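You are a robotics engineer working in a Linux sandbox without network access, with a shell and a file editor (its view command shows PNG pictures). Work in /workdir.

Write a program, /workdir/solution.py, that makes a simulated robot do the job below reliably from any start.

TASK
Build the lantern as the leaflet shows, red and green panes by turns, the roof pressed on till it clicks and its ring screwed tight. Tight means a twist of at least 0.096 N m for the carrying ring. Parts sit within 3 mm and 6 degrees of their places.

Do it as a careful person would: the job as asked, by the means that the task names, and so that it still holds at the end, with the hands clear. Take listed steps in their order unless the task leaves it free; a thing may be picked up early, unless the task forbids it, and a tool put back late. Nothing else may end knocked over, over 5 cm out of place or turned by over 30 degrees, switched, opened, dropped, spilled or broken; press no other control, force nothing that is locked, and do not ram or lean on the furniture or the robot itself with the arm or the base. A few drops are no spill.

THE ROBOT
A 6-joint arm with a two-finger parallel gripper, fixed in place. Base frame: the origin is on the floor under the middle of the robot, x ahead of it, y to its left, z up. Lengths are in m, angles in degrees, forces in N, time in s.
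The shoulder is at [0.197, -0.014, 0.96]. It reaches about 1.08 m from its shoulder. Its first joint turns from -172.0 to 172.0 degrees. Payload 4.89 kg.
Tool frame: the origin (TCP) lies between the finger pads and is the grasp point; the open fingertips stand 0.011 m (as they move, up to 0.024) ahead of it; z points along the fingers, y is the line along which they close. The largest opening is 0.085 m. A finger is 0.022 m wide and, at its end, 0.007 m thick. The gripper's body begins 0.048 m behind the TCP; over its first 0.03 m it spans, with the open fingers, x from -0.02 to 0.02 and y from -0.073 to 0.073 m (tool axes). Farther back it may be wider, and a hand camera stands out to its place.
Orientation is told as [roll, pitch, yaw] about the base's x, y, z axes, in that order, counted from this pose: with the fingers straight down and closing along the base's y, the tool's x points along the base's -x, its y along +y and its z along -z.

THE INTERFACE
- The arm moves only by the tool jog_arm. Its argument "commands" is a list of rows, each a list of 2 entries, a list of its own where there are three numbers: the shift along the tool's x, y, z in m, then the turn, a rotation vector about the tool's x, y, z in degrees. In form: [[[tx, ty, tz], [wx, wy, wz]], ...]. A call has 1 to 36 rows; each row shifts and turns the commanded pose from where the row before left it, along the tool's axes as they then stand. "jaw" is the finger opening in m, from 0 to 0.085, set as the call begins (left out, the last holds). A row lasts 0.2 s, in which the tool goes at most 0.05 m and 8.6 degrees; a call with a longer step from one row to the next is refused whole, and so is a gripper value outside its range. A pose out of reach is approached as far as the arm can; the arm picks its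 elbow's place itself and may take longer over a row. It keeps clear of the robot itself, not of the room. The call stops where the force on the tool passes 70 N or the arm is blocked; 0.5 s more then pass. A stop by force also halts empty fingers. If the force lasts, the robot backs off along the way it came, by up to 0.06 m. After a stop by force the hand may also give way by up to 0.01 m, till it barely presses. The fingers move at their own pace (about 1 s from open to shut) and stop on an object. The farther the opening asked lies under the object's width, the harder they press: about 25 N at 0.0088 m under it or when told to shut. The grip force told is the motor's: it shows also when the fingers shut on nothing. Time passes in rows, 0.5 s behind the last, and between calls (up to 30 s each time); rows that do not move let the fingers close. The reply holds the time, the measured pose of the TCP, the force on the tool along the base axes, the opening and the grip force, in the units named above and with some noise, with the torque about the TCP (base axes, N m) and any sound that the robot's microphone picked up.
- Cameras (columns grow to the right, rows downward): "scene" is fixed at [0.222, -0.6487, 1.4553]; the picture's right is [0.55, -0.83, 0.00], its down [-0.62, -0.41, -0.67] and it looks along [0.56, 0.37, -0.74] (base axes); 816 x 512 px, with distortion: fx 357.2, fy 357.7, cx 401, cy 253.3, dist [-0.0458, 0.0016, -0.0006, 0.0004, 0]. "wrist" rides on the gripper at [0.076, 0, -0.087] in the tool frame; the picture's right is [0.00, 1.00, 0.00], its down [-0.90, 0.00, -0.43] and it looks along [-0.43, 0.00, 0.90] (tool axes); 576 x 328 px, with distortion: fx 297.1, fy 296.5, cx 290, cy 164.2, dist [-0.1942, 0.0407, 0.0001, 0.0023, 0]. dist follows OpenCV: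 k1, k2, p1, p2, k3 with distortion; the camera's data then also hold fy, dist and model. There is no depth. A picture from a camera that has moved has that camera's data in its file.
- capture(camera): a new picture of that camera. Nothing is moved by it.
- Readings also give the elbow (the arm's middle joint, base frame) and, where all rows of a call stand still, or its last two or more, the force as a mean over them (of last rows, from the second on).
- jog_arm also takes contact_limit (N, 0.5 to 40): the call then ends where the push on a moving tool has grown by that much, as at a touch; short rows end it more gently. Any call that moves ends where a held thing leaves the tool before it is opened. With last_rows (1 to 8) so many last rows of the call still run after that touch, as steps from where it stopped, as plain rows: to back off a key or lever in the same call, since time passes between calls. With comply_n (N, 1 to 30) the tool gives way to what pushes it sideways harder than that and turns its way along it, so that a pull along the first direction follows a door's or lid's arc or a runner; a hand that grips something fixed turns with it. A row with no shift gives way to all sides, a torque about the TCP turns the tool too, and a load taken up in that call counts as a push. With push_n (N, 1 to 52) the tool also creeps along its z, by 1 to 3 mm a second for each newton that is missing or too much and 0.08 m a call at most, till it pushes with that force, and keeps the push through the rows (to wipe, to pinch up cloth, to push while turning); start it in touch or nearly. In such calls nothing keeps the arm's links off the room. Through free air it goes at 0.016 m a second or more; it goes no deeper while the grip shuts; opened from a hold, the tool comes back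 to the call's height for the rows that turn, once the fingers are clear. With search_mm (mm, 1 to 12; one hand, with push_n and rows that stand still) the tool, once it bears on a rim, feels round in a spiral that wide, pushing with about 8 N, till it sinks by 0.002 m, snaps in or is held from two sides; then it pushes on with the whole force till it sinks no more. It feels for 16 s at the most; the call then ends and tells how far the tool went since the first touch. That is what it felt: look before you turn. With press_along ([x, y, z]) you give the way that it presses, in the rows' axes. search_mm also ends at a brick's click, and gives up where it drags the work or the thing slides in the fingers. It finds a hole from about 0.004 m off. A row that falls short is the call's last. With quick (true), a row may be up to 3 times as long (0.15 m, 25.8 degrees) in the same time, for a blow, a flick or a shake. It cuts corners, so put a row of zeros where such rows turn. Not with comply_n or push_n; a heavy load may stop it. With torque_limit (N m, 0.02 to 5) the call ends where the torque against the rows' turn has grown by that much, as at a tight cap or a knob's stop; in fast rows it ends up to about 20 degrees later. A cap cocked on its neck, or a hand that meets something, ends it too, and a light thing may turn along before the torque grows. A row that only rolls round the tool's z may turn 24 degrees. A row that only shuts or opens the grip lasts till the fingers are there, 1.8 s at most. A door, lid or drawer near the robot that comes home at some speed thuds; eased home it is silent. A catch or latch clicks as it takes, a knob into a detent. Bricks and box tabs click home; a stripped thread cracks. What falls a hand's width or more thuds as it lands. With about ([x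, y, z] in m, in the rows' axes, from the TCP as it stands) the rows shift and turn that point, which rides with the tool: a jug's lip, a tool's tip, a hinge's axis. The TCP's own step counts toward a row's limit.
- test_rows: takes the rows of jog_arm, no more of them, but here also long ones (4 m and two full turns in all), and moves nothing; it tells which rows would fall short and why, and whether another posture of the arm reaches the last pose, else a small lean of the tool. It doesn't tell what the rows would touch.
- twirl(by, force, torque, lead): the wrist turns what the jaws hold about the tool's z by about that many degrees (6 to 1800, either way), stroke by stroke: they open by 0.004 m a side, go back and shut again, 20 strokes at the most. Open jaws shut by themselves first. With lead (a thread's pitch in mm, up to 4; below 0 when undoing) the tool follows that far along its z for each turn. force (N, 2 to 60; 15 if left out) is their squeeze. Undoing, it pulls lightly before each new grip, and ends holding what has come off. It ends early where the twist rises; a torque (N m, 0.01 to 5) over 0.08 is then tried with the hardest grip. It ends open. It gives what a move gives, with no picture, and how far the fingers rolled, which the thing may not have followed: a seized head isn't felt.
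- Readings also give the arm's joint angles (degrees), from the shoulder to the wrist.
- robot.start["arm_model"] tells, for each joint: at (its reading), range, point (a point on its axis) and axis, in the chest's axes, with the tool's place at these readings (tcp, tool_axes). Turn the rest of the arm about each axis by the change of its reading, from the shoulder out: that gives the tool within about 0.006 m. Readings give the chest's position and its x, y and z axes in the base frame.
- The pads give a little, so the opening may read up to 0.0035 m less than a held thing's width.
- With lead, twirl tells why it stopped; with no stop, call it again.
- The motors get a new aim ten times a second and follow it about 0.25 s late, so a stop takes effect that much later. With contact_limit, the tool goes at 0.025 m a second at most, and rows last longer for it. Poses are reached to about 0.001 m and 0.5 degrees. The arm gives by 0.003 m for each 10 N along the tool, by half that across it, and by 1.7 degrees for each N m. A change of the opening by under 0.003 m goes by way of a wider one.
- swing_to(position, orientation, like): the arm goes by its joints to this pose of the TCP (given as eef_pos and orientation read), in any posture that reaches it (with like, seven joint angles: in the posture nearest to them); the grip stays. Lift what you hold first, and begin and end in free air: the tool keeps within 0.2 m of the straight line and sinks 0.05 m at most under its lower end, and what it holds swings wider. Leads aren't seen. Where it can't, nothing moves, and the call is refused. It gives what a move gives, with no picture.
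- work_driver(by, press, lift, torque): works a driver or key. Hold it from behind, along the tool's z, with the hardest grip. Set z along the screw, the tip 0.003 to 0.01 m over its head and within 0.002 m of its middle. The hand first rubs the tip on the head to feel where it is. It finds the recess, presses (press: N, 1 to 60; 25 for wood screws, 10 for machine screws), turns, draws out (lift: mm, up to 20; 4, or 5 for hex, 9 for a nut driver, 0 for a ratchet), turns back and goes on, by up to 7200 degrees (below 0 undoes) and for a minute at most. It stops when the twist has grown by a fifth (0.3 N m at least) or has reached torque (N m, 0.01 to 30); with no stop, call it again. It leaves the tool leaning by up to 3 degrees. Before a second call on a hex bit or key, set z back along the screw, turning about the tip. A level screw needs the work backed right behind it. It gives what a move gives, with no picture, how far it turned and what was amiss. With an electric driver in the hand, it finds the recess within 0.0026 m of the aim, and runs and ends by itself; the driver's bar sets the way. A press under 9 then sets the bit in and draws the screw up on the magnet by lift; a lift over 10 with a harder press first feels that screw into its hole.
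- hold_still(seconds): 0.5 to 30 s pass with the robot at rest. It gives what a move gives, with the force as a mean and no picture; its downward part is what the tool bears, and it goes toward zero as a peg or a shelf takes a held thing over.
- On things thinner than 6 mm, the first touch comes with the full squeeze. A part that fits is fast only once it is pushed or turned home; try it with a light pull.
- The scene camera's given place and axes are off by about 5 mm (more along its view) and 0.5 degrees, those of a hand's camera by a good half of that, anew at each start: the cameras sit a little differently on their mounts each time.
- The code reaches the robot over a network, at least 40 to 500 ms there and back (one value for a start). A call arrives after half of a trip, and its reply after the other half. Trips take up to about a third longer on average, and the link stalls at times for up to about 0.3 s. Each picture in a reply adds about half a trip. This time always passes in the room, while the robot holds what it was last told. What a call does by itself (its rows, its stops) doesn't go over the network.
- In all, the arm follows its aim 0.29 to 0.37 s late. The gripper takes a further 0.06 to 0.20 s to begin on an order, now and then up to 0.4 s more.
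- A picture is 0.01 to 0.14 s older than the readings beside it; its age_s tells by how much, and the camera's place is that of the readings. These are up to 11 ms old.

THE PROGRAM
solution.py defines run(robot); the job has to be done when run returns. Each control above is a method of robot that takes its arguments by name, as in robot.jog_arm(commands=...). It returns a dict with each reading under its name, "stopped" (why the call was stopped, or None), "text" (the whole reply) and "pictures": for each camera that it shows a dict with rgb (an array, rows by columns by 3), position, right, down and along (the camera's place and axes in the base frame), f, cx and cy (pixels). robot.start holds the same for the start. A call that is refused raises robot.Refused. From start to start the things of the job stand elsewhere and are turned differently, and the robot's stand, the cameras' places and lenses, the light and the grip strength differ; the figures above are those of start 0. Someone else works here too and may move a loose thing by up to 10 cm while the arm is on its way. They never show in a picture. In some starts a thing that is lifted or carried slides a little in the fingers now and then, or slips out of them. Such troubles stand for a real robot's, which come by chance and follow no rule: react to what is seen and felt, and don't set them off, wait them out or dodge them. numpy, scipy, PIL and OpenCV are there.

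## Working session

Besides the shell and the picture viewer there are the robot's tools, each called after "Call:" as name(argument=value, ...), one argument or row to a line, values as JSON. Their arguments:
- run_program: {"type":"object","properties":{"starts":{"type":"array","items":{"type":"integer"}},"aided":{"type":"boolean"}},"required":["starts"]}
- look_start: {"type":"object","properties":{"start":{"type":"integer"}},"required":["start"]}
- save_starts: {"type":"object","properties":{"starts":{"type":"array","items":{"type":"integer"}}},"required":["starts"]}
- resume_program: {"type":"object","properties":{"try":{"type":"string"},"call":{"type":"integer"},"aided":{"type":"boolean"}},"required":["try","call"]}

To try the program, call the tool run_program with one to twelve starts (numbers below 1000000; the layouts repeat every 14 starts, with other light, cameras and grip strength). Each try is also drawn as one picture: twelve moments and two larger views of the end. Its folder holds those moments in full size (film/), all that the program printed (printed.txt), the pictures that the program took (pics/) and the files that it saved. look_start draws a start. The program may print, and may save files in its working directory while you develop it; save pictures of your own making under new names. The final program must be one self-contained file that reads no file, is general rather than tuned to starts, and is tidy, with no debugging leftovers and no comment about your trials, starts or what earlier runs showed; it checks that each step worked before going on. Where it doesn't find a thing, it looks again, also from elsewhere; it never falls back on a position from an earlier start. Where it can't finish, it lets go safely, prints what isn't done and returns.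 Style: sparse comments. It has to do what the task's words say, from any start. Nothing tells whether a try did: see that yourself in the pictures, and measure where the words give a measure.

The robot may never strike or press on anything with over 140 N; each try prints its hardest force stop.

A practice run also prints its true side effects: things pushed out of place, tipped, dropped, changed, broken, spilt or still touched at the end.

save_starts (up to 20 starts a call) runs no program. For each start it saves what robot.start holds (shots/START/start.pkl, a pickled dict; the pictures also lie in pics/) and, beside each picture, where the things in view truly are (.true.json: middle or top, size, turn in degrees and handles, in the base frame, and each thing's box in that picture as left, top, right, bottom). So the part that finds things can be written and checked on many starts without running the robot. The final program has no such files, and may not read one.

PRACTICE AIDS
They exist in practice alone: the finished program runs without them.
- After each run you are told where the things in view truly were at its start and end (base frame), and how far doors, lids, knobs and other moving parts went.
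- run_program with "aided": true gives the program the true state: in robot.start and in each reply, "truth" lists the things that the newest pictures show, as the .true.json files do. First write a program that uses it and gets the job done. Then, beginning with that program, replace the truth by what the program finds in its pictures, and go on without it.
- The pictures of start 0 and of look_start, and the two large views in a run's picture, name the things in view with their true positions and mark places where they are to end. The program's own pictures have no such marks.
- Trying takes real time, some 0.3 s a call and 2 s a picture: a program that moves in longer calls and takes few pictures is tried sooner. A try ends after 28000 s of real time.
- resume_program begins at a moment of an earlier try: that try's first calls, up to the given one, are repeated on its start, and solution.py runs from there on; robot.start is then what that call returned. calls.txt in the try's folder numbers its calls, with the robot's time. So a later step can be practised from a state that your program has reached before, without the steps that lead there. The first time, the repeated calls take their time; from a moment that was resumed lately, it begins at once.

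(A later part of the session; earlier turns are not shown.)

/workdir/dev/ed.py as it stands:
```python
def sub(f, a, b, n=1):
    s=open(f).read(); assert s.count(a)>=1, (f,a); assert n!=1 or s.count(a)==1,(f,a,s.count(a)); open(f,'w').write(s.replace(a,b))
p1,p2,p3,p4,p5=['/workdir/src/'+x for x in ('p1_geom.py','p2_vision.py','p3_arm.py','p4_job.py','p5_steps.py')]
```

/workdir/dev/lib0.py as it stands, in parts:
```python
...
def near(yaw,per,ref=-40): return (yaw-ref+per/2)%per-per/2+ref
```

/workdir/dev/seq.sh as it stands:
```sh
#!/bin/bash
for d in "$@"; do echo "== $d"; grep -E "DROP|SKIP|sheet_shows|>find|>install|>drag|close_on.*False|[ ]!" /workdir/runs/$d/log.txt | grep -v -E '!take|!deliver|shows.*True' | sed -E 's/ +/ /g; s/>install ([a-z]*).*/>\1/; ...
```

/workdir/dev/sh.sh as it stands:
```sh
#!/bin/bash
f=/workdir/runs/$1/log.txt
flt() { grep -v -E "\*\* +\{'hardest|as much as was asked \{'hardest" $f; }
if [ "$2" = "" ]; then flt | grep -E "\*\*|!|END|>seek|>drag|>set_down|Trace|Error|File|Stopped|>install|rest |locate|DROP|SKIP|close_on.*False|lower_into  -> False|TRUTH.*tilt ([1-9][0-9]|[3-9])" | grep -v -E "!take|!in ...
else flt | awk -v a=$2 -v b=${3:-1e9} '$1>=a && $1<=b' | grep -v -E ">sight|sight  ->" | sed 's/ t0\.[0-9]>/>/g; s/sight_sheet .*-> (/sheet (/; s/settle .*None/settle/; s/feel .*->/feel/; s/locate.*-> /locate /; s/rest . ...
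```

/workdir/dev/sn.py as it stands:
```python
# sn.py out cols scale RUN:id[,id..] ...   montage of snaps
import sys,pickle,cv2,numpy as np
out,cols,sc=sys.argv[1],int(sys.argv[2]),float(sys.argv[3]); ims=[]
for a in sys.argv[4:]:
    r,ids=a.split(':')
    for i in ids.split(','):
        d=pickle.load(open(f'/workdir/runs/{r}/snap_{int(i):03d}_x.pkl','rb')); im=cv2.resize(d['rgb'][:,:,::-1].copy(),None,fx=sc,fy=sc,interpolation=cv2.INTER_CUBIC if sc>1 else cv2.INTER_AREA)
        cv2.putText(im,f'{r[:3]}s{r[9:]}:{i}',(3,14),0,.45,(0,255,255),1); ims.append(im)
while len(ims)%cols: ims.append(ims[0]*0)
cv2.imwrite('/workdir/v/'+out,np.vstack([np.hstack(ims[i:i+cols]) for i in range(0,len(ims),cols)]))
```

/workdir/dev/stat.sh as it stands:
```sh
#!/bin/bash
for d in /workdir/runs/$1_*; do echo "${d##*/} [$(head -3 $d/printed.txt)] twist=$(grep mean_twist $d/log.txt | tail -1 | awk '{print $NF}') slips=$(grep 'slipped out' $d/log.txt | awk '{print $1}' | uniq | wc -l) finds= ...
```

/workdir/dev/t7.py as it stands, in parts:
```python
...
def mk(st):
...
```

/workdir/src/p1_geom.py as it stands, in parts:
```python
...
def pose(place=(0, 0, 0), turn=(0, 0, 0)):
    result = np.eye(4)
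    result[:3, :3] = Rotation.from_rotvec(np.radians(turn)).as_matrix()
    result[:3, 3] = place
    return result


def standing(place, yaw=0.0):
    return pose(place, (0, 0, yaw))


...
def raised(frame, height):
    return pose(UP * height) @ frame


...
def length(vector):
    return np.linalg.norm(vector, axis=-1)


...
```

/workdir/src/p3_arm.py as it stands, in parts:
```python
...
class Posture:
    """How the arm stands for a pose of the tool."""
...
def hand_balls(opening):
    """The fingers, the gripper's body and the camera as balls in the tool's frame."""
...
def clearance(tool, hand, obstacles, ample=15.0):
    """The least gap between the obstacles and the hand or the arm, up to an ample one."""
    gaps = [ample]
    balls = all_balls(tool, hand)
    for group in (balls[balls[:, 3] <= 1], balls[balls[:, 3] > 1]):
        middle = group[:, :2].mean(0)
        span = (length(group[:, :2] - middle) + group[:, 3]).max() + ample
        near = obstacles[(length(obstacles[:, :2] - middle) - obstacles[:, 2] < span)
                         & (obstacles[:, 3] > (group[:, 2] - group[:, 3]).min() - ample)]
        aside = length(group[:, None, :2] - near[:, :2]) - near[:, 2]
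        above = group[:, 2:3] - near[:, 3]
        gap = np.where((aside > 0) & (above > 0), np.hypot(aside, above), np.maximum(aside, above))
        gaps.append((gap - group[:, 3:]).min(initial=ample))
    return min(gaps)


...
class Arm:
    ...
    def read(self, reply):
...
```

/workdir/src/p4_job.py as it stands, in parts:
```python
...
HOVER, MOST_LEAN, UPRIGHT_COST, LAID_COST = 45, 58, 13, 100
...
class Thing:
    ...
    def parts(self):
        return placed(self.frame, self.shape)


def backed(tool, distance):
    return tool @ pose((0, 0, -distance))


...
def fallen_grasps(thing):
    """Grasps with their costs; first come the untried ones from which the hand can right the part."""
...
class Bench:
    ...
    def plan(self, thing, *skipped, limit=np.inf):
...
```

```bash
cd /workdir; dev/stat.sh 041 2>/dev/null | cut -c1-200 | head -30; dev/seq.sh 041_start158 041_start157; N=60 dev/sh.sh 041_start158 0 330
```

```text
041_start148 [] twist=0.16 slips=0 finds=0 noin=0 miss=0 pop=0 thud=0
041_start149 [] twist=0.17 slips=0 finds=0 noin=0 miss=0 pop=0 thud=0
041_start150 [] twist=0.15 slips=0 finds=0 noin=0 miss=0 pop=0 thud=0
041_start151 [] twist=0.18 slips=0 finds=0 noin=0 miss=0 pop=0 thud=0
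041_start152 [] twist=0.16 slips=0 finds=0 noin=0 miss=0 pop=0 thud=0
041_start153 [] twist=0.15 slips=0 finds=0 noin=0 miss=0 pop=0 thud=0
041_start154 [] twist=0.18 slips=0 finds=0 noin=0 miss=0 pop=0 thud=0
041_start155 [] twist=0.15 slips=0 finds=1 noin=0 miss=0 pop=0 thud=0
041_start156 [] twist=0.16 slips=0 finds=0 noin=0 miss=0 pop=0 thud=0
041_start157 [] twist=0.15 slips=2 finds=5 noin=0 miss=1 pop=0 thud=2
041_start158 [Stopped: could not fit the candle cup. Not fitted: candle cup, tea light, red pane, red pane, red pane, green pane, green pane, green pane, pierced band, pierced band, pierced band, pier
041_start159 [] twist=0.16 slips=0 finds=1 noin=0 miss=0 pop=0 thud=0
== 041_start158
55 >drag_base [ 812.91 -312.94];103 >cup;124 !sight Lost it isn't where it stood;124 !grip Lost it isn't where it stood;124 >find cup;146 !grip Lost no way to grip the candle cup;146 >find cup;204 !grip Lost no way to grip the candle cup;204 >find cup;260 !grip Lost no way to grip the candle cup;260 >find cup;317 !grip Lost no way to grip the candle cup;317 >find cup;375 !grip Lost no way to grip the candle cup;375 >find cup;431 !grip Lost no way to grip the candle cup;431 >find cup;488 !grip Lost no way to grip the candle cup;488 >find cup;545 !grip Lost no way to grip the candle cup;545 >find cup;602 !grip Lost no way to grip the candle cup;602 >find cup;659 !grip Lost no way to grip the candle cup;659 >find cup;716 !grip Lost no way to grip the candle cup;716 >find cup;773 !grip Lost no way to grip the candle cup;773 >find cup;829 !grip Lost no way to grip the candle cup;829 >find cup;887 !grip Lost no way to grip the candle cup;887 >find cup;943 !install Trouble could not fit the candle cup;

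== 041_start157
22 >drag_base [ 934.35 -375.22];89 !sight Lost it isn't where it stood;89 !grip Lost it isn't where it stood;89 >find cup;107 >drag_base [ 826.35 -279.22];162 >cup;236 >tea;293 >red;329 >red;403 >red;482 >green;519 >green;551 >green;589 >band;631 >band;665 >band;696 >band;730 >band;763 shows False ;777 >band;814 >roof;853 >ring;872 >find ring;1004 close_on False ;1004 >find ring;1048 close_on True ;1073 >find ring;1116 close_on True ;1121 !set_down Lost it slipped out of the fingers;1122 >find ring;

 0.0 #0 >survey 
 3.8 #2 snap 0
 6.5 #4 snap 1
 9.3 #6 snap 2
 12.0 #8 snap 3
 14.6 #10 snap 4
 17.4 #12 snap 5
 20.7 #14 snap 6
 23.4 #16 snap 7
 23.4 #16 refine <837.4 -338.5 737.8 y50.5> [0.7 0.98 0.96 0.95 0.96 0.94 0.94 0.52] d<0.6 5.1 -6.2 y0.5>
 23.4 #16 refine <837.4 -338.5 737.8 y50.5> [0.73 0.98 0.96 0.95 0.96 0.94 0.94 0.52] d<0.0 -0.0 0.0 y0.0>
 23.4 #16 detect base@<0.0 0.0 0.0 y0.0>,..,() -> True 
 23.4 #16 refine <584.8 -641.0 737.8 y52.0> [0.87 0.8 0.84 0. 0. 0.69 0.83 0.7 ] d<-4.0 2.0 0.0 y2.0>
 23.4 #16 detect roof@<0.0 0.0 0.0 y0.0>,..,(base@<837.4 -338.5 737.8 y50.5>) -> True 
 23.4 #16 refine <913.2 -75.6 737.8 y0.0> [0. 0.78 0.7 0.66 0.91 0.82 0. 0. ] d<-2.7 -0.3 0.0 y0.0>
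 23.4 #16 detect cup@<0.0 0.0 0.0 y0.0>,..,(base@<837.4 -338.5 737.8 y50.5>,roof@<584.8 -641.0 737.8 y52.0>) -> True 
 23.4 #16 refine <433.8 -675.4 737.8 y-203.1> [0.88 0.86 0.67 0. 0. 0. 0.84 0.88] d<-0.9 -0.3 0.0 y6.9>
 23.4 #16 detect ring@<0.0 0.0 0.0 y0.0>,..,(base@<837.4 -338.5 737.8 y50.5>,roof@<584.8 -641.0 737.8 y52.0>,cup@<913.2 -75.6 737.8 y0.0>) -> True 
 23.4 #16 refine <511.3 -242.1 737.8 y0.0> [0. 1. 1. 0.7 0. 0. 0. 0. ] d<0.4 -1.8 0.0 y0.0>
 23.4 #16 detect tea@<0.0 0.0 0.0 y0.0>,..,(base@<837.4 -338.5 737.8 y50.5>,roof@<584.8 -641.0 737.8 y52.0>,cup@<913.2 -75.6 737.8 y0.0>,ring@<433.8 -
 23.4 #16 refine <859.4 -878.6 737.8 y-233.7> [0.05 0.05 0.05 0. 0. 0.02 0.02 0.03] d<1.0 -5.0 0.0 y1.3>
 23.4 #16 refine <829.3 -906.1 737.8 y-248.8> [0. 0.02 0. 0. 0. 0. 0. 0. ] d<0.0 -0.4 0.0 y1.2>
 23.4 #16 refine <878.6 -859.7 737.8 y-236.7> [0. 0.05 0. 0. 0. 0. 0.02 0.03] d<-0.3 2.0 0.0 y-6.7>
 23.4 #16 refine <807.9 -930.2 737.8 y-265.0> [0. 0. 0. 0. 0. 0. 0. 0.] d<0.0 0.0 0.0 y0.0>
 23.4 #16 detect rack@<0.0 0.0 0.0 y0.0>,..,..,glass,.. -> False 
 34.7 #18 snap 8
 37.8 #20 snap 9
 41.1 #22 snap 10
 44.0 #24 snap 11
 46.5 #26 snap 12
 49.4 #28 snap 13
 52.1 #30 snap 14
 55.0 #32 snap 15
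 55.0 #32 refine <837.7 -339.4 735.9 y50.4> [0.91 0.98 0.96 0.95 0.92 0.93 0.93 0.95] d<-0.7 6.3 -5.1 y0.4>
 55.0 #32 refine <837.7 -339.4 735.9 y50.4> [0.91 0.98 0.96 0.95 0.92 0.93 0.93 0.95] d<0.0 -0.0 0.0 y-0.0>
 55.0 #32 detect base@<0.0 0.0 0.0 y0.0>,..,() -> True 
 55.0 #32 refine <584.7 -642.2 735.9 y-7.9> [0.55 0.8 0.9 0. 0. 0.98 0.61 0.78] d<-3.2 -2.2 0.0 y-7.9>
 55.0 #32 detect roof@<0.0 0.0 0.0 y0.0>,..,(base@<837.7 -339.4 735.9 y50.4>) -> True 
 55.0 #32 refine <913.4 -76.7 735.9 y0.0> [0. 0.78 0.64 0.62 0.83 0.92 0.8 0. ] d<-1.5 2.2 0.0 y0.0>
 55.0 #32 detect cup@<0.0 0.0 0.0 y0.0>,..,(base@<837.7 -339.4 735.9 y50.4>,roof@<584.7 -642.2 735.9 y-7.9>) -> True 
 55.0 #32 refine <433.5 -676.2 735.9 y-202.7> [0.71 0.75 0. 0. 0. 0. 0.8 0.82] d<-3.3 7.0 0.0 y37.3>
 55.0 #32 detect ring@<0.0 0.0 0.0 y0.0>,..,(base@<837.7 -339.4 735.9 y50.4>,roof@<584.7 -642.2 735.9 y-7.9>,cup@<913.4 -76.7 735.9 y0.0>) -> True 
 55.0 #32 refine <511.3 -243.0 735.9 y0.0> [0.65 1. 1. 0. 0. 0. 0. 0. ] d<1.4 -2.1 0.0 y0.0>
 55.0 #32 detect tea@<0.0 0.0 0.0 y0.0>,..,(base@<837.7 -339.4 735.9 y50.4>,roof@<584.7 -642.2 735.9 y-7.9>,cup@<913.4 -76.7 735.9 y0.0>,ring@<433.5 -
 55.0 #32 refine <810.9 -70.9 735.9 y-224.8> [0.34 0.54 0.9 0.63 0.79 0.55 0.57 0. ] d<2.9 -0.0 0.0 y0.2>
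 55.0 #32 detect rack@<0.0 0.0 0.0 y0.0>,..,..,glass,.. -> True 
 55.0 #32 refine <427.1 -455.3 735.9 y-225.2> [0.93 0.94 0.9 0. 0. 0. 0. 0. ] d<0.3 6.5 0.0 y-0.2>
 55.0 #32 detect rack@<0.0 0.0 0.0 y0.0>,..,.. -> True 
 55.0 #32 survey -> .. 
 55.0 #32 choose_site [],cup@<913.4 -76.7 735.9 y0.0>,ring@<433.5 -676.2 735.9 y-202.7>,tea@<511.3 -243.0 735.9 y0.0> -> .. 
 55.0 #32 >drag_base [ 812.91 -312.94]
 65.1 #34 snap 16
 65.1 #34 refine <837.4 -340.0 735.9 y50.5> [0.95] d<-0.7 -0.1 0.0 y0.1>
 71.2 #38 settle miss[ 0.33 -0.4 0.05]
 73.7 #39 feel False <790.1 -301.8 844.1 y-39.3> F[-0.3 0.7 -0.3]
 73.7 #39 settle miss[ 0.23 0.6 -0.25]
 75.8 #40 grip -> 18.50 
 75.8 #40 close_on (<790.3 -301.2 843.9 y-39.5>,34,17,True) -> True 
 78.3 #41 feel False <765.9 -276.0 844.0 y-39.3> F[ 4.9 -4. -1.1]
 81.9 #44 snap 17
```

```bash
cd /workdir && grep -h "END real" runs/041*/log.txt | cut -c1-70; ls -l --time-style=full-iso runs/041_start*/log.txt | awk '{print $7,$9}' | cut -c1-8,19-; uptime; nproc; N=40 dev/sh.sh 041_start158 100 210 | cut -c1-170; cat src/p4_job.py | sed -n 60,345p
```

```text
 833.2 #438 END real 487 s, cpu 12 mount [-0.32  0.66  2.31]
 894.9 #528 END real 551 s, cpu 12 mount [-1.45  3.3  -5.96]
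 777.1 #446 END real 478 s, cpu 13 mount [1.98 3.16 6.97]
 803.4 #473 END real 506 s, cpu 24 mount [-2.36 -1.5   3.41]
 801.4 #429 END real 506 s, cpu 13 mount [-1.59  1.65 -1.42]
 773.4 #436 END real 472 s, cpu 13 mount [ 1.05 -2.07  2.17]
 789.8 #478 END real 486 s, cpu 12 mount [ 3.25  2.85 -0.63]
 867.0 #473 END real 529 s, cpu 19 mount [-1.76  2.76  2.87]
 931.5 #548 END real 557 s, cpu 14 mount [-0.13  0.47  0.17]
1335.8 #650 END real 765 s, cpu 58 mount [1.55 0.76 2.32]
 953.1 #200 END real 7245 s, cpu 6880 mount [ 0.22 -3.38  1.41]
 943.6 #540 END real 541 s, cpu 16 mount [-0.6   1.78 -5.96]
02:05:14 runs/041_start148/log.txt
02:05:45 runs/041_start149/log.txt
02:04:32 runs/041_start150/log.txt
02:05:17 runs/041_start151/log.txt
02:04:59 runs/041_start152/log.txt
02:04:40 runs/041_start153/log.txt
02:05:17 runs/041_start154/log.txt
02:05:59 runs/041_start155/log.txt
02:06:28 runs/041_start156/log.txt
02:09:16 runs/041_start157/log.txt
03:57:36 runs/041_start158/log.txt
02:05:54 runs/041_start159/log.txt
 03:58:51 up 14:57,  0 users,  load average: 0.59, 0.86, 0.95
2
 103.5 #54 snap 22
 103.5 #54 refine <809.0 -315.8 739.5 y47.2> [0.83 0.97 0.97 0.93 0.7 ] d<-1.2 3.1 3.5 y-0.2>
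 103.5 #54 refine <580.7 -638.9 739.5 y-8.1> [0.55 0.73 0.86 0. 0. 0.92 0.58 0.77] d<-4.5 2.6 0.0 y-0.3>
 103.5 #54 refine <909.5 -77.1 739.5 y0.0> [0. 0.76 0.64 0.52 0.64 0.83 0.71 0. ] d<-3.9 -0.4 0.0 y0.0>
 103.5 #54 refine <430.2 -672.5 739.5 y-202.3> [0.68 0.74 0. 0. 0. 0. 0.8 0.7 ] d<4.5 -2.1 0.0 y0.4>
 103.5 #54 refine <508.2 -241.6 739.5 y0.0> [0.55 1. 1. 0. 0. 0. 0. 0. ] d<-3.1 1.4 0.0 y0.0>
 103.5 #54 refine <806.9 -71.1 739.5 y-224.9> [0.07 0.56 0.88 0.55 0.75 0.52 0.67 0. ] d<2.7 3.0 0.0 y-0.1>
 103.5 #54 refine <424.1 -452.8 739.5 y-225.3> [0.78 0.96 0.73 0. 0. 0. 0. 0. ] d<3.8 0.4 0.0 y-0.1>
 103.5 #54 >install cup,<0.0 0.0 18.0 y0.0>,[ 90 150 210 270 330 390],28.00
 103.5 #54 >grip cup@<909.5 -77.1 739.5 y0.0>
 110.2 #56 snap 23
 110.2 #56 refine <910.6 -77.3 739.5 y0.0> [0.86] d<1.1 -0.2 0.0 y0.0>
 112.5 #57 settle miss[ 0.27 -0.4 -0.41]
 115.0 #58 feel False <910.0 -77.1 794.1 y-15.3> F[ 1.2 0.4 -0.5]
 115.0 #58 settle miss[ 0.67 -0.2 -0.01]
 117.1 #59 grip -> 44.10 
 117.1 #59 close_on (<910.6 -77.3 794.1 y-15.2>,62,43.60,True) -> True 
 118.8 #60 >deliver <0.0 0.0 18.0 y0.0>,[ 90 150 210 270 330 390],10.00
 121.2 #61 ** stopped in row 5: the held thing left the tool {} <909.8 -77.7 930.1 y-15.3> w0.0
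 121.2 #61 !deliver Lost it slipped out of the fingers
 121.2 #61 >recover cup@<910.6 -77.3 739.5 y-15.2>,[ 809.05 -315.76 757.47]
 122.8 #62 let_go -> None F[-0.03 -0.1 -0.15]
 122.8 #62 >grip cup@<910.6 -77.3 739.5 y-15.2>
 124.9 #64 snap 24
 124.9 #64 refine <910.6 -77.5 739.5 y-15.2> [0.01] d<0.0 -0.2 0.0 y0.0>
 124.9 #64 !sight Lost it isn't where it stood
 124.9 #64 !grip Lost it isn't where it stood
 124.9 #64 >recover cup@<910.6 -77.3 739.5 y-15.2>,[ 809.05 -315.76 757.47]
 124.9 #64 >find cup@<910.6 -77.3 739.5 y-15.2>
 130.7 #66 snap 25
 135.8 #68 snap 26
 141.4 #70 snap 27
 146.3 #72 snap 28
 146.3 #72 locate (0.52,<904.9 -64.0 751.5 y-175.4 t56.0>) 
 146.3 #72 rest cup@<904.9 -64.0 752.6 y-175.4 t56.0> mid[886.22 -62.74 765.19]
 146.3 #72 >grip cup@<904.9 -64.0 752.6 y-175.4 t56.0>
 146.3 #72 !grip Lost there is no way to grip the candle cup
 146.3 #72 >recover cup@<904.9 -64.0 752.6 y-175.4 t56.0>,[ 809.05 -315.76 757.47]
 146.3 #72 >find cup@<904.9 -64.0 752.6 y-175.4 t56.0>
 188.3 #75 snap 29
                + [(y * off + z * level, x, SHEET_WIDTH) for off in (0, -7, 7) for level in (height, top, top / 2, 8)]
                + [(x * side + z * top / 2, z, top) for side in (0, -17, 17)])
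    if kind == "ring":
        return [(z * height, y, width)] + [(z * height, towards(angle)[[0, 2, 1]], HOOP_WIDTH)
                                           for angle in (0, -20, 20, -40, 40)]
    others = {"cup": [(54, width), (20.5, STEM_WIDTH)], "tea": [(TEA_HEIGHT, width)]}
    places = [(height, width)] + others.get(kind, [])
    return [(z * level, towards(angle), size) for level, size in places for angle in range(0, 180, 6)]


def low_grasp(point, across, lean, width, floor):
    """The tool's pose for fingers that close on the point along a line, their tips no lower than the floor."""
    down = across * across[2] - UP
    ahead = pose(turn=across * lean)[:3, :3] @ down / length(down)
    tool = np.eye(4)
    tool[:3, :3] = np.c_[np.cross(across, ahead), across, ahead]
    corner = apply(tool, (11 * np.clip(-4 * tool[2, 0], -1, 1), 0, fingertip(width)))
    inward = apply(tool, (0, 0, fingertip(width) - 10)) - corner
    tool[:3, 3] = point - corner - inward * np.clip((point[2] - floor) / inward[2], 0, 1)
    return raised(tool, max(floor - apply(tool, np.vstack(finger_shape(width)))[:, 2].min(), 0))


def grounded(kind, frame):
    """A pose with the same attitude in which the part lies on the origin."""
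    corners = np.vstack(placed(frame, BULK[kind]))
    return pose(-np.r_[corners[:, :2].mean(0), corners[:, 2].min()]) @ frame


def righted(thing, tool):
    """How the part is to rest after this grasp: upright or, if it was upside down, first on its side."""
    if tilt_of(thing.frame) < 135:
        return np.eye(4)
    turns = (pose(turn=tool[:3, 1] * angle) for angle in (90, -90))
    return grounded(thing.kind, min(turns, key=lambda turn: lean_of(turn @ tool)) @ thing.frame)


def fallen_grasps(thing):
    """Grasps with their costs; first come the untried ones from which the hand can right the part."""
    floor, options = np.vstack(placed(thing.frame, BULK[thing.kind]))[:, 2].min(), []
    for point, line, width in fallen_holds(thing.kind):
        across = thing.frame[:3, :3] @ line
        if abs(across[2]) > np.sin(np.radians(MOST_LEAN)):
            continue
        # A scant hold, aimed beside the sheet, is for one that leans on another.
        scant = thing.kind in SHEETS and (point[1] != 0 or point[2] > SHEETS[thing.kind])
        for side, lean in product((1, -1), range(-55, 56, 5)):
            tool = low_grasp(apply(thing.frame, point), side * across, lean, width, floor)
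            hold = inverse(thing.frame) @ tool
            stood = righted(thing, tool) @ hold
            cost = max(lean_of(tool) + 5, lean_of(stood) - 5) + 12 * (width > 10) + 10 * abs(across[2])
            if lean_of(stood) > MOST_LEAN or lowest(stood, hand_balls(width + 10)) < 2:
                cost = LAID_COST + lean_of(tool) + 30 * abs(across[2])
            cost += 30 * scant
            cost += 25 * sum(length(at(tool) - at(old)) < 12 and tool[:3, 2] @ old[:3, 2] > 0.94 for old in thing.tried)
            if lean_of(tool) < MOST_LEAN and (width != STEM_WIDTH or abs(hold[2, 2]) < 0.15):
                options += [(cost + extra, Grasp(tool, width + play, width, False))
                            for extra, play in ((0, 18), (8, 10))]
    return sorted(options, key=lambda option: option[0])


class Bench:
    """What lies where on the table, and how the hand gets at it."""

    def __init__(self):
        self.table = self.base = None
        self.loose, self.racks, self.built, self.slots = [], [], [], []

    def fit(self, thing, shots, reaches=(10, 7, 5, 3, 2, 2), spread=6.0, least=0.4):
        """Corrects a standing thing's pose if the pictures bear it out."""
        frame, support = refine(shots, thing.shape, thing.frame, (spread, spread, 0, 0, 0, 15 * (thing.kind in PERIOD)),
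                                COLOURS[thing.kind], reaches, blockers=thing.blockers)
        if np.sort(support)[-2:].mean() < least:
            return False
        thing.frame = frame
        return True

    def detect(self, thing, shots, others, layer=None, shape=None):
        """Searches the whole table for a standing thing, leaving out what the others cover."""
        grid, parts, before = self.table.grid, [part for other in others for part in other.parts()], thing.frame
        masks = [shot[layer or COLOURS[thing.kind]] * (1 - shot.silhouette(parts, 3)) for shot in shots]
        allowed = self.table.allows(grid.places())
        yaws = np.arange(0, PERIOD.get(thing.kind, 1), {"rack": 5, "ring": 30}.get(thing.kind, 10))
        for _ in range(4):
            score, thing.frame = search(grid, shots, masks, probes(shape or thing.shape), self.table.z, yaws, allowed)
            if score < 0.35:
                break
            if thing is self.base and not self.racks:
                thing.frame, _ = refine(shots, thing.shape, thing.frame, (10, 10, 10, 0, 0, 20), calibrate=True)
                self.table.z = thing.place[2]
            if self.fit(thing, shots, (8, 5, 3, 2, 2)):
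                return True
            allowed &= length(grid.places() - thing.place[:2]) > 30
        thing.frame = before
        return False

    def take_stock(self, shots):
        """Finds every part of the kit; returns the name of the first that it misses."""
        self.table = Table(shots)
        self.base, self.loose, self.racks = Thing("base"), [], []
        if not self.detect(self.base, shots, []):
            return NAMES["base"]
        self.table.chart(shots)
        for kind in ("roof", "cup", "ring", "tea"):
            thing = Thing(kind)
            if not self.detect(thing, shots, [self.base] + self.loose):
                return NAMES[kind]
            self.loose.append(thing)
        for height in (PANE_HEIGHT, BAND_HEIGHT):
            rack, glass = Thing("rack"), height == PANE_HEIGHT
            rack.blockers = racked_shape(height)
            if not self.detect(rack, shots, self.things(), *(("glass", rack.blockers) if glass else ())):
                return "racks"
            self.racks.append(rack)
            for y in SLOTS:
                frame = rack.frame @ pose((0, y, SLOT_FLOOR))
                self.loose.append(Thing(pane_colour(shots, frame) if glass else "band", frame, rack))
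        kinds = [thing.kind for thing in self.loose]
        return None if kinds.count("red") == kinds.count("green") == 3 else "three red and three green panes"

    def refit(self, shots):
        """Fits everything anew, once the camera's mount and the table's height are known."""
        rise, self.table.z = self.base.place[2] - self.table.z, self.base.place[2]
        for thing in self.loose + self.racks:
            thing.frame = raised(thing.frame, rise)
        for thing in self.loose + self.racks:
            before = thing.frame
            if thing.kind not in SHEETS and thing.upright and self.fit(thing, shots):
                self.carry_along(thing, thing.frame @ inverse(before))

    def carry_along(self, rack, change):
        for sheet in self.loose:
            if sheet.rack is rack:
                sheet.frame = change @ sheet.frame

    def refresh(self, shots, skipped):
        """Corrects the places of the things that stand free; returns those that it saw."""
        seen = []
        for thing in [self.base] + self.loose:
            if thing is not skipped and (thing.kind in SHEETS or not thing.upright or self.fit(thing, shots)
                                         or self.detect(thing, shots, seen)):
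                seen.append(thing)
        return seen

    def things(self, *skipped):
        built = [Thing(thing.kind, self.base.frame @ thing.frame) for thing in self.built if thing not in skipped]
        return [thing for thing in [self.base] + built + self.loose + self.racks if thing not in skipped]

    def locate(self, thing, shots, grid, searched=()):
        return locate(thing.kind, shots, self.table, grid, [(t.kind, t.frame) for t in self.things(thing)], searched)

    def rest(self, thing, frame):
        """Takes over a fallen part's pose: set onto what bears it, a sheet with its foot where it last was."""
        if thing.kind in SHEETS:
            frame = min((frame, frame @ pose((0, 0, SHEETS[thing.kind]), (180, 0, 0))),
                        key=lambda f: length(at(f)[:2] - thing.place[:2]) - 200 * f[2, 2])
        foot = np.vstack(placed(frame, BULK[thing.kind]))[:, 2].min() - self.table.z
        gap = min((0, SLOT_FLOOR, RACK_HEIGHT) - foot, key=abs)
        thing.frame, thing.rack = raised(frame, gap * (abs(gap) < 4)), None

    def add(self, thing):
        self.loose.remove(thing)
        thing.frame = inverse(self.base.frame) @ thing.frame
        self.built.append(thing)
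        if thing.kind == "roof":
            self.base.shape = self.base.shape + thing.parts()
        else:
            self.base.blockers = self.base.blockers + thing.parts()

    def obstacles(self, *skipped):
        parts = [part for thing in self.things(*skipped) for part in placed(thing.frame, BULK[thing.kind])]
        return np.vstack([columns(parts), self.table.leaflet_fence()])

    def best_grasp(self, options, obstacles, limit=np.inf):
        """The cheapest grasp that is within reach and has room."""
        best = None
        for cost, grasp in options:
            if cost >= limit:
                break
            tool, hand = grasp.tool, hand_balls(grasp.opening)
            if not all(Posture(t).possible for t in (tool, raised(tool, 20), backed(tool, HOVER))):
                continue
            room = min(clearance(backed(tool, distance), hand, obstacles) for distance in (0, HOVER / 2, HOVER))
            room = min(room, clearance(tool, hand_balls(grasp.width), obstacles) + 1.5)
            cost += 0.8 * max(12 - room, 0)
            if room > 1.5 and cost < limit and lowest(tool, hand, arm=True) > self.table.z:
                limit, best = cost, grasp
        return best

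    def plan(self, thing, *skipped, limit=np.inf):
        height, behind, opening, width = GRIPS[thing.kind]
        point = apply(thing.frame, UP * height)
        if not thing.upright:
            options = fallen_grasps(thing)
        elif thing.kind in SHEETS or thing.kind == "ring":
            options = upright_grasps(point, behind, opening, width, yaw_of(thing.frame) + np.array([0, 180]))
        elif thing.kind == "cup" and length((point - self.base.place)[:2]) < 5:
            # The hand just passes between the posts, with its fingers towards two open sides.
            options = upright_grasps(point, behind, opening, width, yaw_of(self.base.frame) + SIDES + 90, 1)
            skipped += (self.base,)
        else:
            yaws = bearing(point) + np.arange(0, 360, 10 if radius(point) < 980 else 5)
            options = upright_grasps(point, behind, opening, width, yaws)
        return self.best_grasp(options, self.obstacles(thing, *skipped), limit)

    def any_grasp(self, thing):
        return self.plan(thing) or thing.upright and self.best_grasp(fallen_grasps(thing), self.obstacles(thing))

    def lane(self, grasp):
        """The room that the hand needs for a grasp, as obstacles."""
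        balls = np.vstack([all_balls(backed(grasp.tool, d), hand_balls(grasp.opening)) for d in (0, HOVER)])
        return balls[balls[:, 2] - balls[:, 3] < self.table.z + POST_TOP + 10][:, [0, 1, 3, 2]]

    def free_spots(self, size, obstacles, reach=SITE_RADIUS - 12):
        """Places within reach, with how much room each has beyond that radius."""
        places = self.table.grid.places()[::4, ::4].reshape(-1, 2)
        near = (radius(places) > 560) & (radius(places) < reach)
        places = places[near & self.table.allows(places, size + 8)]
        return places, (length(places[:, None] - obstacles[:, :2]) - obstacles[:, 2]).min(1) - size

    def can_rest(self, thing, seat, obstacles, room, limit=UPRIGHT_COST):
        """Whether the hand can put the held part there, and take it again by a grasp that costs less than that."""
        tool, hand = seat @ inverse(thing.hold), hand_balls(thing.grasp.width + 10)
        strays = [0 * UP] if tilt_of(seat) < 1 else [4 * towards(angle) for angle in (0, 120, 240)]
        return (Posture(tool).possible and Posture(backed(tool, HOVER)).possible
                and min(clearance(t, hand, obstacles) for t in (tool, backed(tool, HOVER))) > room
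                and lowest(tool, hand, arm=True) > self.table.z - 4
                and all(self.plan(Thing(thing.kind, pose(stray) @ seat), thing, limit=limit) for stray in strays))

    def empty_slot(self, sheet):
        """A slot for the held sheet from which an upright hand can take it."""
        obstacles = self.obstacles(sheet)
        for slot in sorted(self.slots, key=lambda s: radius(s.place)):
            seat = standing(slot.place, wrap(yaw_of(slot.frame), 180, yaw_of(sheet.frame)))
            empty = all(length(other.place - slot.place) > 20 for other in self.loose if other is not sheet)
            if empty and self.can_rest(sheet, seat, obstacles, 4):
                return Thing(sheet.kind, seat, slot.rack)
        return None

    def resting_place(self, thing, avoid):
        """Where to right a held part for the next grasp; if the hand can't lean that far, where to lay it."""
        obstacles = self.obstacles(thing)
        places, room = self.free_spots(65 if thing.kind == "roof" else 28, np.vstack([obstacles, avoid]))
        order = np.argsort(length(places - thing.place[:2]) + 8 * np.maximum(60 - room, 0)
                           + 400 * ~self.table.allows(places, 100))
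        for rest in [righted(thing, thing.grasp.tool)] + [grounded(thing.kind, thing.frame)] * (not thing.upright):
            rest = standing((0, 0, 0), -yaw_of(rest @ inverse(thing.hold))) @ rest
            tool = rest @ inverse(thing.hold)
            limit = UPRIGHT_COST if tilt_of(rest) < 1 else fallen_grasps(Thing(thing.kind, rest))[0][0] + 30
            if lean_of(tool) > MOST_LEAN + 1 or lowest(tool, hand_balls(thing.grasp.width + 10)) < -4:
                continue
            for k, turn in product(order[room[order] > 12][:900:3], sorted(range(-150, 181, 30), key=abs)):
                seat = standing([*places[k], self.table.z], bearing(places[k]) + turn) @ rest
                if self.can_rest(thing, seat, obstacles, 8, limit):
                    return seat
        return None

    def good_sites(self, places, margin=0):
        """Whether the hand can work on the base, and at the racks, with the base at these places."""
        good = radius(places) < SITE_RADIUS - margin
        for sheet in self.loose:
            good &= sheet.rack is None or length(places[..., :2] - sheet.place[:2]) > 120 + margin
        return good

    def lanes(self):
        """The room that the hand needs for the parts that the base keeps it from."""
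        lanes = [NO_OBSTACLES]
        for thing in self.loose:
            free = thing.rack is None and length((thing.place - self.base.place)[:2]) > CHANNEL
            grasp = free and not self.plan(thing) and self.plan(thing, self.base, *self.built)
            if grasp:
                lanes.append(self.lane(grasp))
        return np.vstack(lanes)

    def choose_site(self, lanes, *skipped):
        """The base's shortest way out of these lanes or, if there are none, to a good place."""
        obstacles = self.obstacles(self.base, *skipped)
        obstacles = obstacles[length(obstacles[:, :2] - self.base.place[:2]) > 60]
        places, room = self.free_spots(BASE_RADIUS, np.vstack([obstacles, lanes]), 960)
        good = (room > 12) & (self.good_sites(places, 12) | (len(lanes) > 0))
        for goal in sorted(places[good], key=lambda place: length(place - self.base.place[:2])):
            path = np.linspace(self.base.place[:2], goal, 16)
            gaps = length(path[:, None] - obstacles[:, :2]) - obstacles[:, 2] - BASE_RADIUS
            if (gaps >= np.minimum(gaps[0] - 0.5, 8)).all():
                return path
        raise Trouble("there is no room for the base within reach")
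```

```bash
cd /workdir; python3 dev/sn.py c158.png 2 1.2 041_start158:25,26,27,28; sed -n 162,215p src/p1_geom.py; ls dev; cat dev/t28.py
```

```text
# The same things as the hand has to keep clear of them.
BULK = {**SHAPES, "rack": slabs(RACK_WIDTH - 6, RACK_LENGTH + 30, RACK_HEIGHT - 3, 3, 14),
        "tea": [lathe([(19, 0), (19, TEA_HEIGHT)])],
        **{kind: slabs(SHEET_WIDTH, SHEET_THICK, height, 8) for kind, height in SHEETS.items()}}


def fingertip(opening):
    """How far the fingertips stand ahead of the TCP."""
    return 24 - 57.15 + np.sqrt(57.15 ** 2 - (opening / 2 - 5.5) ** 2)


def finger_shape(opening):
    y, z = opening / 2, fingertip(opening)
    finger = [prism(11, [(y, z), (y + 7, z), (y + 7.5, z - 37), (y, z - 37)]),
              prism(7.5, [(y + 7, z - 3), (y + 14, z - 16), (y + 15, z - 37), (y + 7, z - 37)]),
              prism(13.5, [(y + 1, z - 37), (y + 16, z - 33), (y + 31, z - 48), (y + 1, z - 50)]),
              prism(19.5, [(y + 1, z - 41), (y + 10, z - 38), (y + 31, z - 50), (66, -72), (66, -90), (7, -90)])]
    return finger + [part * (1, -1, 1) for part in finger]
basefit.pkl
build.py
dr.py
dsum.py
e1.py
e2.py
e3.py
e4.py
e5.py
e6.py
e7.py
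e8.py
ed.py
flt.py
g1.py
g2.py
h0.npy
ins.py
kin0.py
lay.py
lib0.py
mont.py
mont2.py
off.py
old_sheet.py
rings.py
seq.sh
sh.sh
skip.py
slides.py
slips.py
slips2.py
sn.py
snaps.sh
src_v1
src_v2
stat.sh
t1.py
t10.py
t11.py
t12.py
t13.py
t14.py
t15.py
t16.py
t17.py
t18.py
t19.py
t2.py
t20.py
t21.py
t22.py
t23.py
t24.py
t25.py
t26.py
t27.py
t28.py
t3.py
t4.py
t5.py
t6.py
t7.py
t8.py
t9.py
unused.py
vis0.py
widths.py
wrap.py
x_drop.py
x_flat.py
x_last.py
x_lean.py
x_out.py
x_pop.py
x_ring.py
x_var.py
# a ring lying near a finished lantern: can the planner get at it?
src=open('/workdir/dev/t7.py').read(); exec(src[:src.index('def shift')])
def finished(st,rnd):
    j=mk(st)
    if not j.good_sites(j.base.place):
        j.loose=[t for t in j.loose if t.kind not in('cup','tea')]
        j.base.frame=standing([*j.choose_site(NO_OBSTACLES)[-1],740],0)
    j.base.frame=standing(j.base.place,rnd.uniform(0,60))
    for kind,local,turns,rim in STEPS[:-1]:
        t=next((t for t in j.loose if t.kind==kind),None)
        if t is None: t=Thing(kind); j.loose.append(t)
        t.frame=j.base.frame@local; j.add(t)
    j.loose=[Thing('ring')]
    return j
def cases(seed,n):
    rnd=np.random.default_rng(seed)
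    while n:
        st=rnd.integers(14); j=finished(st,rnd); t=j.loose[0]; d=rnd.uniform(95,190); a=rnd.uniform(0,360)
        p=j.base.place+towards(bearing(j.base.place)+a)*d; ob=j.obstacles(t,j.base,*j.built)
        if not j.table.allows(p,20) or (length(ob[:,:2]-p[:2])-ob[:,2]).min()<20: continue
        t.frame=standing(p,rnd.uniform(0,360))@grounded('ring',pose(turn=(101,0,0))); n-=1
        yield st,d,a,j,t
if __name__=='__main__':
    for st,d,a,j,t in cases(int(sys.argv[1]),25):
        print('ok' if j.any_grasp(t) else 'NONE',st,'d%.0f a%.0f r%.0f'%(d,wrap(a),radius(t.place)))
```

View /workdir/v/c158.png

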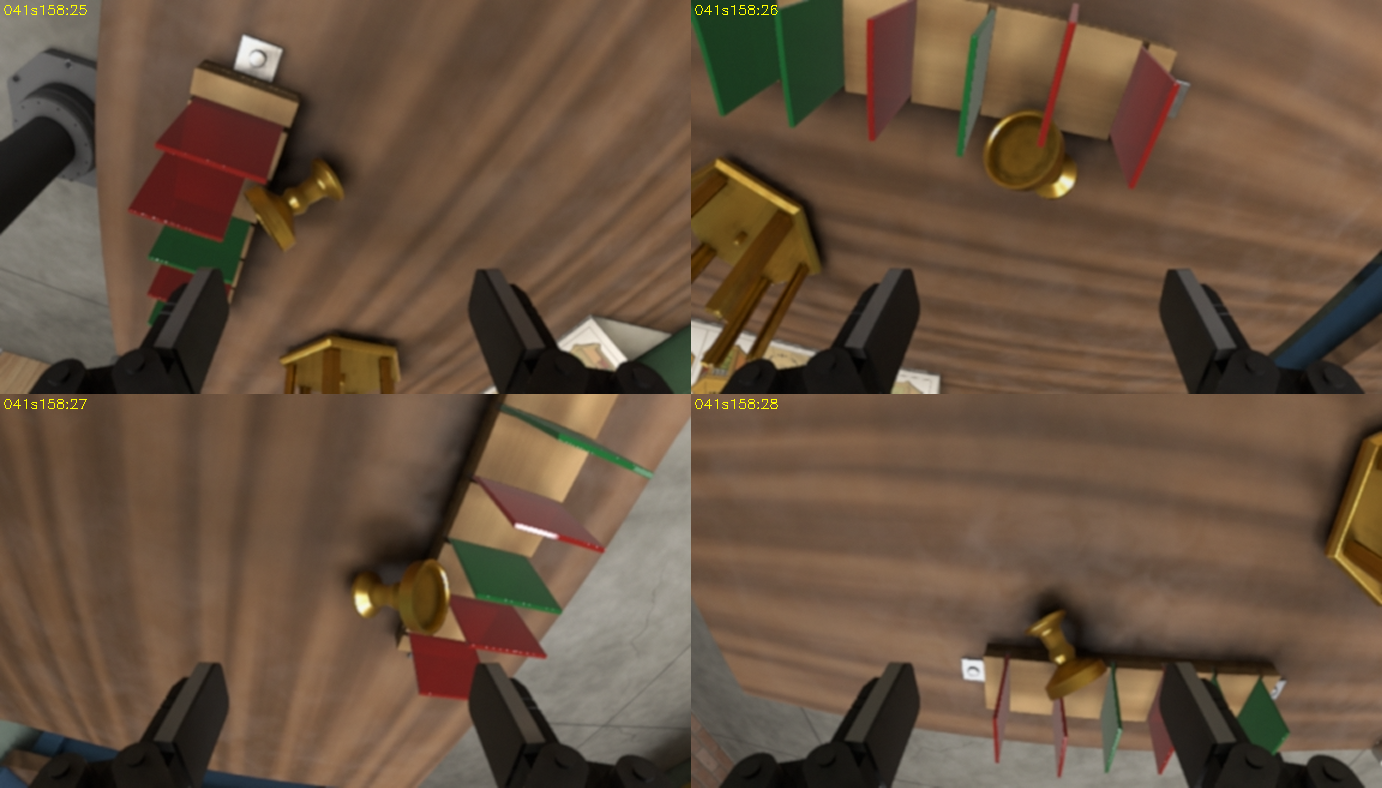

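```bash
cd /workdir && sed -n 345,400p src/p4_job.py; sed -n 1,40p dev/t7.py; sed -n 1,100p src/p1_geom.py
```

```text
    def must_go_first(self, thing, path):
        """Whether the thing lies in the base's way, or could not be gripped once the base is at its end."""
        before, self.base.frame = self.base.frame, standing([*path[-1], self.table.z], yaw_of(self.base.frame))
        result = length(path - thing.place[:2]).min() < 110 or not self.plan(thing)
        self.base.frame = before
        return result

    def base_grasp(self, way):
        """A grasp that stays within reach: on a post, if possible the one that leads the way, or else on a pane."""
        holds = [(self.base, self.base.place + towards(angle) * 61 + UP * 96, 12, 34, 17, [angle + 180])
                 for angle in sorted(yaw_of(self.base.frame) + SIDES + 30, key=lambda a: -towards(a) @ way)]
        for pane in (thing for thing in self.built if thing.kind in ("red", "green")):
            frame, (height, *sizes) = self.base.frame @ pane.frame, GRIPS[pane.kind]
            holds.append((pane, apply(frame, UP * height), *sizes, yaw_of(frame) + np.array([0, 180])))
        for thing, *hold in holds:
            options = ((cost, grasp) for cost, grasp in upright_grasps(*hold, 36)
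                       if all(Posture(pose(way) @ backed(grasp.tool, d)).possible for d in (0, HOVER)))
            grasp = self.best_grasp(options, self.obstacles(thing))
            if grasp:
                return grasp
        raise Trouble("there is no way to grip the base")
exec(open('/workdir/dev/off.py').read())
class FT:
    z=740.; grid=Grid((620,-370),620,3)
    def allows(s,p,m=6): p=np.asarray(p); return (p[...,0]-p[...,1])/2**.5>s.edge+m
    def leaflet_fence(s): return np.zeros((0,4))
def mk(st):
    j=Bench(); j.table=FT(); tr=[]
    for n,c,y in truth(st):
        k={'lantern base':'base','lantern roof':'roof','candle cup':'cup','tea light':'tea','pierced band':'band','carrying ring':'ring'}.get(n,n.split()[0])
        if k not in SHAPES: continue
        t=Thing(k,standing([c[0],c[1],748 if k in SHEETS else 740],y))
        if k=='base': j.base=t
        else: j.loose.append(t)
    for ks in (('red','green'),('band',)):
        ss=[t for t in j.loose if t.kind in ks]; r=Thing('rack',standing(np.mean([t.place for t in ss],0)-8*UP,-45)); j.racks.append(r)
        for t in ss: t.rack=r
    j.table.edge=min((t.place[0]-t.place[1])/2**.5 for t in j.loose+[j.base])-60
    return j
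def shift(j,t,avoid=NO_OBSTACLES):
    g=j.plan(t)
    if g is None: return f' {t.kind}:NONE'
    t.hold=inverse(g.tool)@t.frame; t.grasp=g
    if t.rack: j.slots.append(copy(t))
    sl=t.kind in SHEETS and j.empty_slot(t)
    if sl: t.frame=sl.frame; return f' {t.kind}:l{lean_of(g.tool):.0f},slot'
    s=j.resting_place(t,avoid)
    if s is None: return f' {t.kind}:NOREST'
    o=f' {t.kind}:l{lean_of(g.tool):.0f},{length(at(s)-t.place):.0f}'; t.frame=s; t.rack=None; return o
def sim(j):
    out=''
    for a in range(10):
        lanes=j.lanes()
        if j.good_sites(j.base.place) and not len(lanes): break
        small=[t for t in j.loose if t.kind in('cup','tea','ring') and j.plan(t)]; p=j.choose_site(lanes,*small)
        first=[t for t in small if j.must_go_first(t,p)]
        if first: out+=shift(j,min(first,key=lambda t:radius(t.place)),np.vstack([lanes,np.c_[p,np.tile((85,0),(16,1))]])); continue
        g=j.base_grasp(np.r_[p[-1]-p[0],0]); out+=f' {"park" if len(lanes) else "drag"} {length(p[-1]-p[0]):.0f} l{lean_of(g.tool):.0f}'
        j.base.frame=standing([*p[-1],740],yaw_of(j.base.frame))
    else: out+=' LOOP'
    out+=' |'
"""Builds the lantern: cup, tea light, red panes, green panes, bands, roof, ring.

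Lengths are in mm and angles in degrees; only the class Arm speaks metres.
A pose is a 4 x 4 matrix. A thing's origin lies in the middle of its underside.
"""
from collections import namedtuple
from copy import copy
from functools import lru_cache
from itertools import cycle, product

import cv2
import numpy as np
from scipy.spatial.transform import Rotation

# Sizes of the kit's parts.
FLOOR, POST_TOP, POST_RADIUS, CHANNEL, BASE_RADIUS = 18.0, 110.0, 62.7, 53.65, 75.0
SHEET_WIDTH, SHEET_THICK, PANE_HEIGHT, BAND_HEIGHT = 53.0, 3.0, 62.0, 28.0
RACK_WIDTH, RACK_LENGTH, RACK_HEIGHT, SLOT_FLOOR = 60.0, 238.0, 16.0, 8.0
SLOTS, SIDES = np.arange(-100.0, 101.0, 40.0), np.arange(0, 360, 60)
CUP_HEIGHT, TEA_HEIGHT, STUD_TOP, PEG_TOP, HOOP_WIDTH = 50.2, 17.0, 73.5, 28.0, 35.0
TEA_SEAT, ROOF_SEAT, RING_START, RING_PITCH = 61.0, 102.0, 172.4, 1.0
STEM_WIDTH, LEAFLET_HEIGHT = 14.2, 280.0

NAMES = {"base": "base", "cup": "candle cup", "tea": "tea light", "red": "red pane", "green": "green pane",
         "band": "pierced band", "roof": "roof", "ring": "carrying ring"}
UP = np.array([0.0, 0.0, 1.0])


class Trouble(Exception):
    """A step can't be finished."""


class Lost(Trouble):
    """The part is not where it was thought to be: not in the hand, or not in its place."""


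def wrap(angle, period=360.0, near=0.0):
    return (angle - near + period / 2) % period - period / 2 + near


def heading(vector):
    return np.degrees(np.arctan2(vector[1], vector[0]))


def towards(angle):
    return np.array([np.cos(np.radians(angle)), np.sin(np.radians(angle)), 0.0])


def pose(place=(0, 0, 0), turn=(0, 0, 0)):
    result = np.eye(4)
    result[:3, :3] = Rotation.from_rotvec(np.radians(turn)).as_matrix()
    result[:3, 3] = place
    return result


def standing(place, yaw=0.0):
    return pose(place, (0, 0, yaw))


def tool_pose(place, yaw, lean=0.0):
    """Fingers down, then leaned towards the heading yaw; the camera looks that way too."""
    return standing(place, yaw) @ pose(turn=(0, 180 - lean, 0))


def raised(frame, height):
    return pose(UP * height) @ frame


def at(frame):
    return frame[:3, 3]


def yaw_of(frame):
    return heading(frame[:3, 1]) - 90


def turn_between(first, second):
    return np.degrees(Rotation.from_matrix(first[:3, :3].T @ second[:3, :3]).as_rotvec())


def tilt_of(frame):
    return np.degrees(np.arccos(np.clip(frame[2, 2], -1, 1)))


def apply(frame, points):
    return np.asarray(points) @ frame[:3, :3].T + at(frame)


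def inverse(frame):
    return np.linalg.inv(frame)


def length(vector):
    return np.linalg.norm(vector, axis=-1)


def lathe(profile, sides=36):
    angles = np.radians(30 + np.arange(sides) * 360 / sides)
    stretch = 1 / np.cos(np.pi / sides)
    return np.array([[r * stretch * np.cos(a), r * stretch * np.sin(a), z]
```

```bash
cd /workdir && cp -r src dev/src_v3 && cat > dev/t29.py <<'E'
src=open('/workdir/dev/t7.py').read(); exec(src[:src.index('def shift')])
import time, cProfile, pstats
j=mk(4); j.base.frame=standing([809,-315,740],47); t=[t for t in j.loose if t.kind=='cup'][0]
t.frame=standing([904.9,-64,753.1],-175.4)@pose(turn=(0,56,0)); print(np.vstack(t.parts()).mean(0))
t0=time.time(); o=fallen_grasps(t); print(len(o),time.time()-t0)
pr=cProfile.Profile(); pr.enable(); t0=time.time(); print(j.plan(t), time.time()-t0); pr.disable(); pstats.Stats(pr).sort_stats('cumtime').print_stats(12)
E
cat dev/off.py | head -20; timeout 300 python3 dev/t29.py | cut -c1-150 | head -30
```

```text
import glob,pickle,os,sys,json,time
os.chdir('/workdir')
for f in sorted(glob.glob('src/p*.py')): exec(compile(open(f).read(),f,'exec'))
np.set_printoptions(precision=2,suppress=True,linewidth=200)
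def loadrun(run,ids=None,eye=None,tag=None):
    fs=sorted(glob.glob(f'runs/{run}/snap_*.pkl'))
    if ids is not None: fs=[f for f in fs if int(os.path.basename(f)[5:8]) in ids]
    if tag: fs=[f for f in fs if tag in os.path.basename(f)]
    new=eye is None; eye=eye or Eye(); out=[]
    for f in fs:
        d=pickle.load(open(f,'rb')); T=np.eye(4); T[:3,:3]=d['R']; T[:3,3]=d['p']*1000
        s=Shot(d,T,d['rep']['gripper_width']*1000,eye); s.tag=os.path.basename(f)[5:-4]; s.d=d; out.append(s)
    if new: eye.wood=wood_colour(out[:8])
    return out
def truth(s):
    T=json.load(open(f'shots/{s%14}/pics/000_scene.true.json'))['things']
    return [(t['name'],np.array(t['centre'])*1000,t['yaw']) for t in T]
def tile(ims,out,cols=3):
    h=max(i.shape[0] for i in ims); w=max(i.shape[1] for i in ims)
    ims=[cv2.copyMakeBorder(i,0,h-i.shape[0],0,w-i.shape[1],0) for i in ims]
[886.26 -65.5  765.72]
4556 0.6253855228424072
None 41.537651777267456
         13836573 function calls (13817193 primitive calls) in 41.536 seconds

   Ordered by: cumulative time
   List reduced from 138 to 12 due to restriction <12>

   ncalls  tottime  percall  cumtime  percall filename:lineno(function)
        1    0.000    0.000   41.536   41.536 src/p4_job.py:248(plan)
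        1    0.071    0.071   40.567   40.567 src/p4_job.py:232(best_grasp)
    12920   17.935    0.001   38.119    0.003 src/p3_arm.py:75(clearance)
32300/12920    0.025    0.000   27.283    0.002 {built-in method builtins.min}
    12920    0.031    0.000   27.269    0.002 src/p4_job.py:241(<genexpr>)
   206486    0.167    0.000   14.528    0.000 src/p1_geom.py:93(length)
   369417   10.832    0.000   10.832    0.000 {method 'reduce' of 'numpy.ufunc' objects}
    12920    0.090    0.000    5.646    0.000 src/p3_arm.py:66(all_balls)
    24242    0.556    0.000    3.965    0.000 src/p3_arm.py:24(__init__)
    12920    0.379    0.000    2.799    0.000 src/p3_arm.py:35(balls)
```

```bash
cd /workdir && python3 - <<'E'
exec(open('dev/ed.py').read())
sub(p3,'''        aside = length(group[:, None, :2] - near[:, :2]) - near[:, 2]
''','''        aside = np.hypot(group[:, :1] - near[:, 0], group[:, 1:2] - near[:, 1]) - near[:, 2]
''')
sub(p4,'''            if not all(Posture(t).possible for t in (tool, raised(tool, 20), backed(tool, HOVER))):
                continue
''','''            if clearance(tool, hand[::7], obstacles, 2) <= 1.5:
                continue
            if not all(Posture(t).possible for t in (tool, raised(tool, 20), backed(tool, HOVER))):
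                continue
''')
E
python3 - <<'E'
src=open('/workdir/dev/t7.py').read(); exec(src[:src.index('def shift')])
h=hand_balls(30); print(len(h), (h[::7,3]>1).sum())
E
timeout 300 python3 dev/t29.py | cut -c1-150 | head -20
```

```text
939 3
[886.26 -65.5  765.72]
4556 0.5988786220550537
None 3.8672080039978027
         4532758 function calls (4532662 primitive calls) in 3.866 seconds

   Ordered by: cumulative time
   List reduced from 138 to 12 due to restriction <12>

   ncalls  tottime  percall  cumtime  percall filename:lineno(function)
        1    0.000    0.000    3.866    3.866 src/p4_job.py:250(plan)
        1    0.011    0.011    2.923    2.923 src/p4_job.py:232(best_grasp)
     4620    0.990    0.000    2.871    0.001 src/p3_arm.py:75(clearance)
     4620    0.017    0.000    1.624    0.000 src/p3_arm.py:66(all_balls)
        1    0.038    0.038    0.937    0.937 src/p4_job.py:96(fallen_grasps)
     4620    0.096    0.000    0.821    0.000 src/p3_arm.py:35(balls)
     4803    0.089    0.000    0.707    0.000 src/p3_arm.py:24(__init__)
     4140    0.064    0.000    0.609    0.000 src/p4_job.py:70(low_grasp)
    55929    0.038    0.000    0.327    0.000 src/p1_geom.py:93(length)
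```

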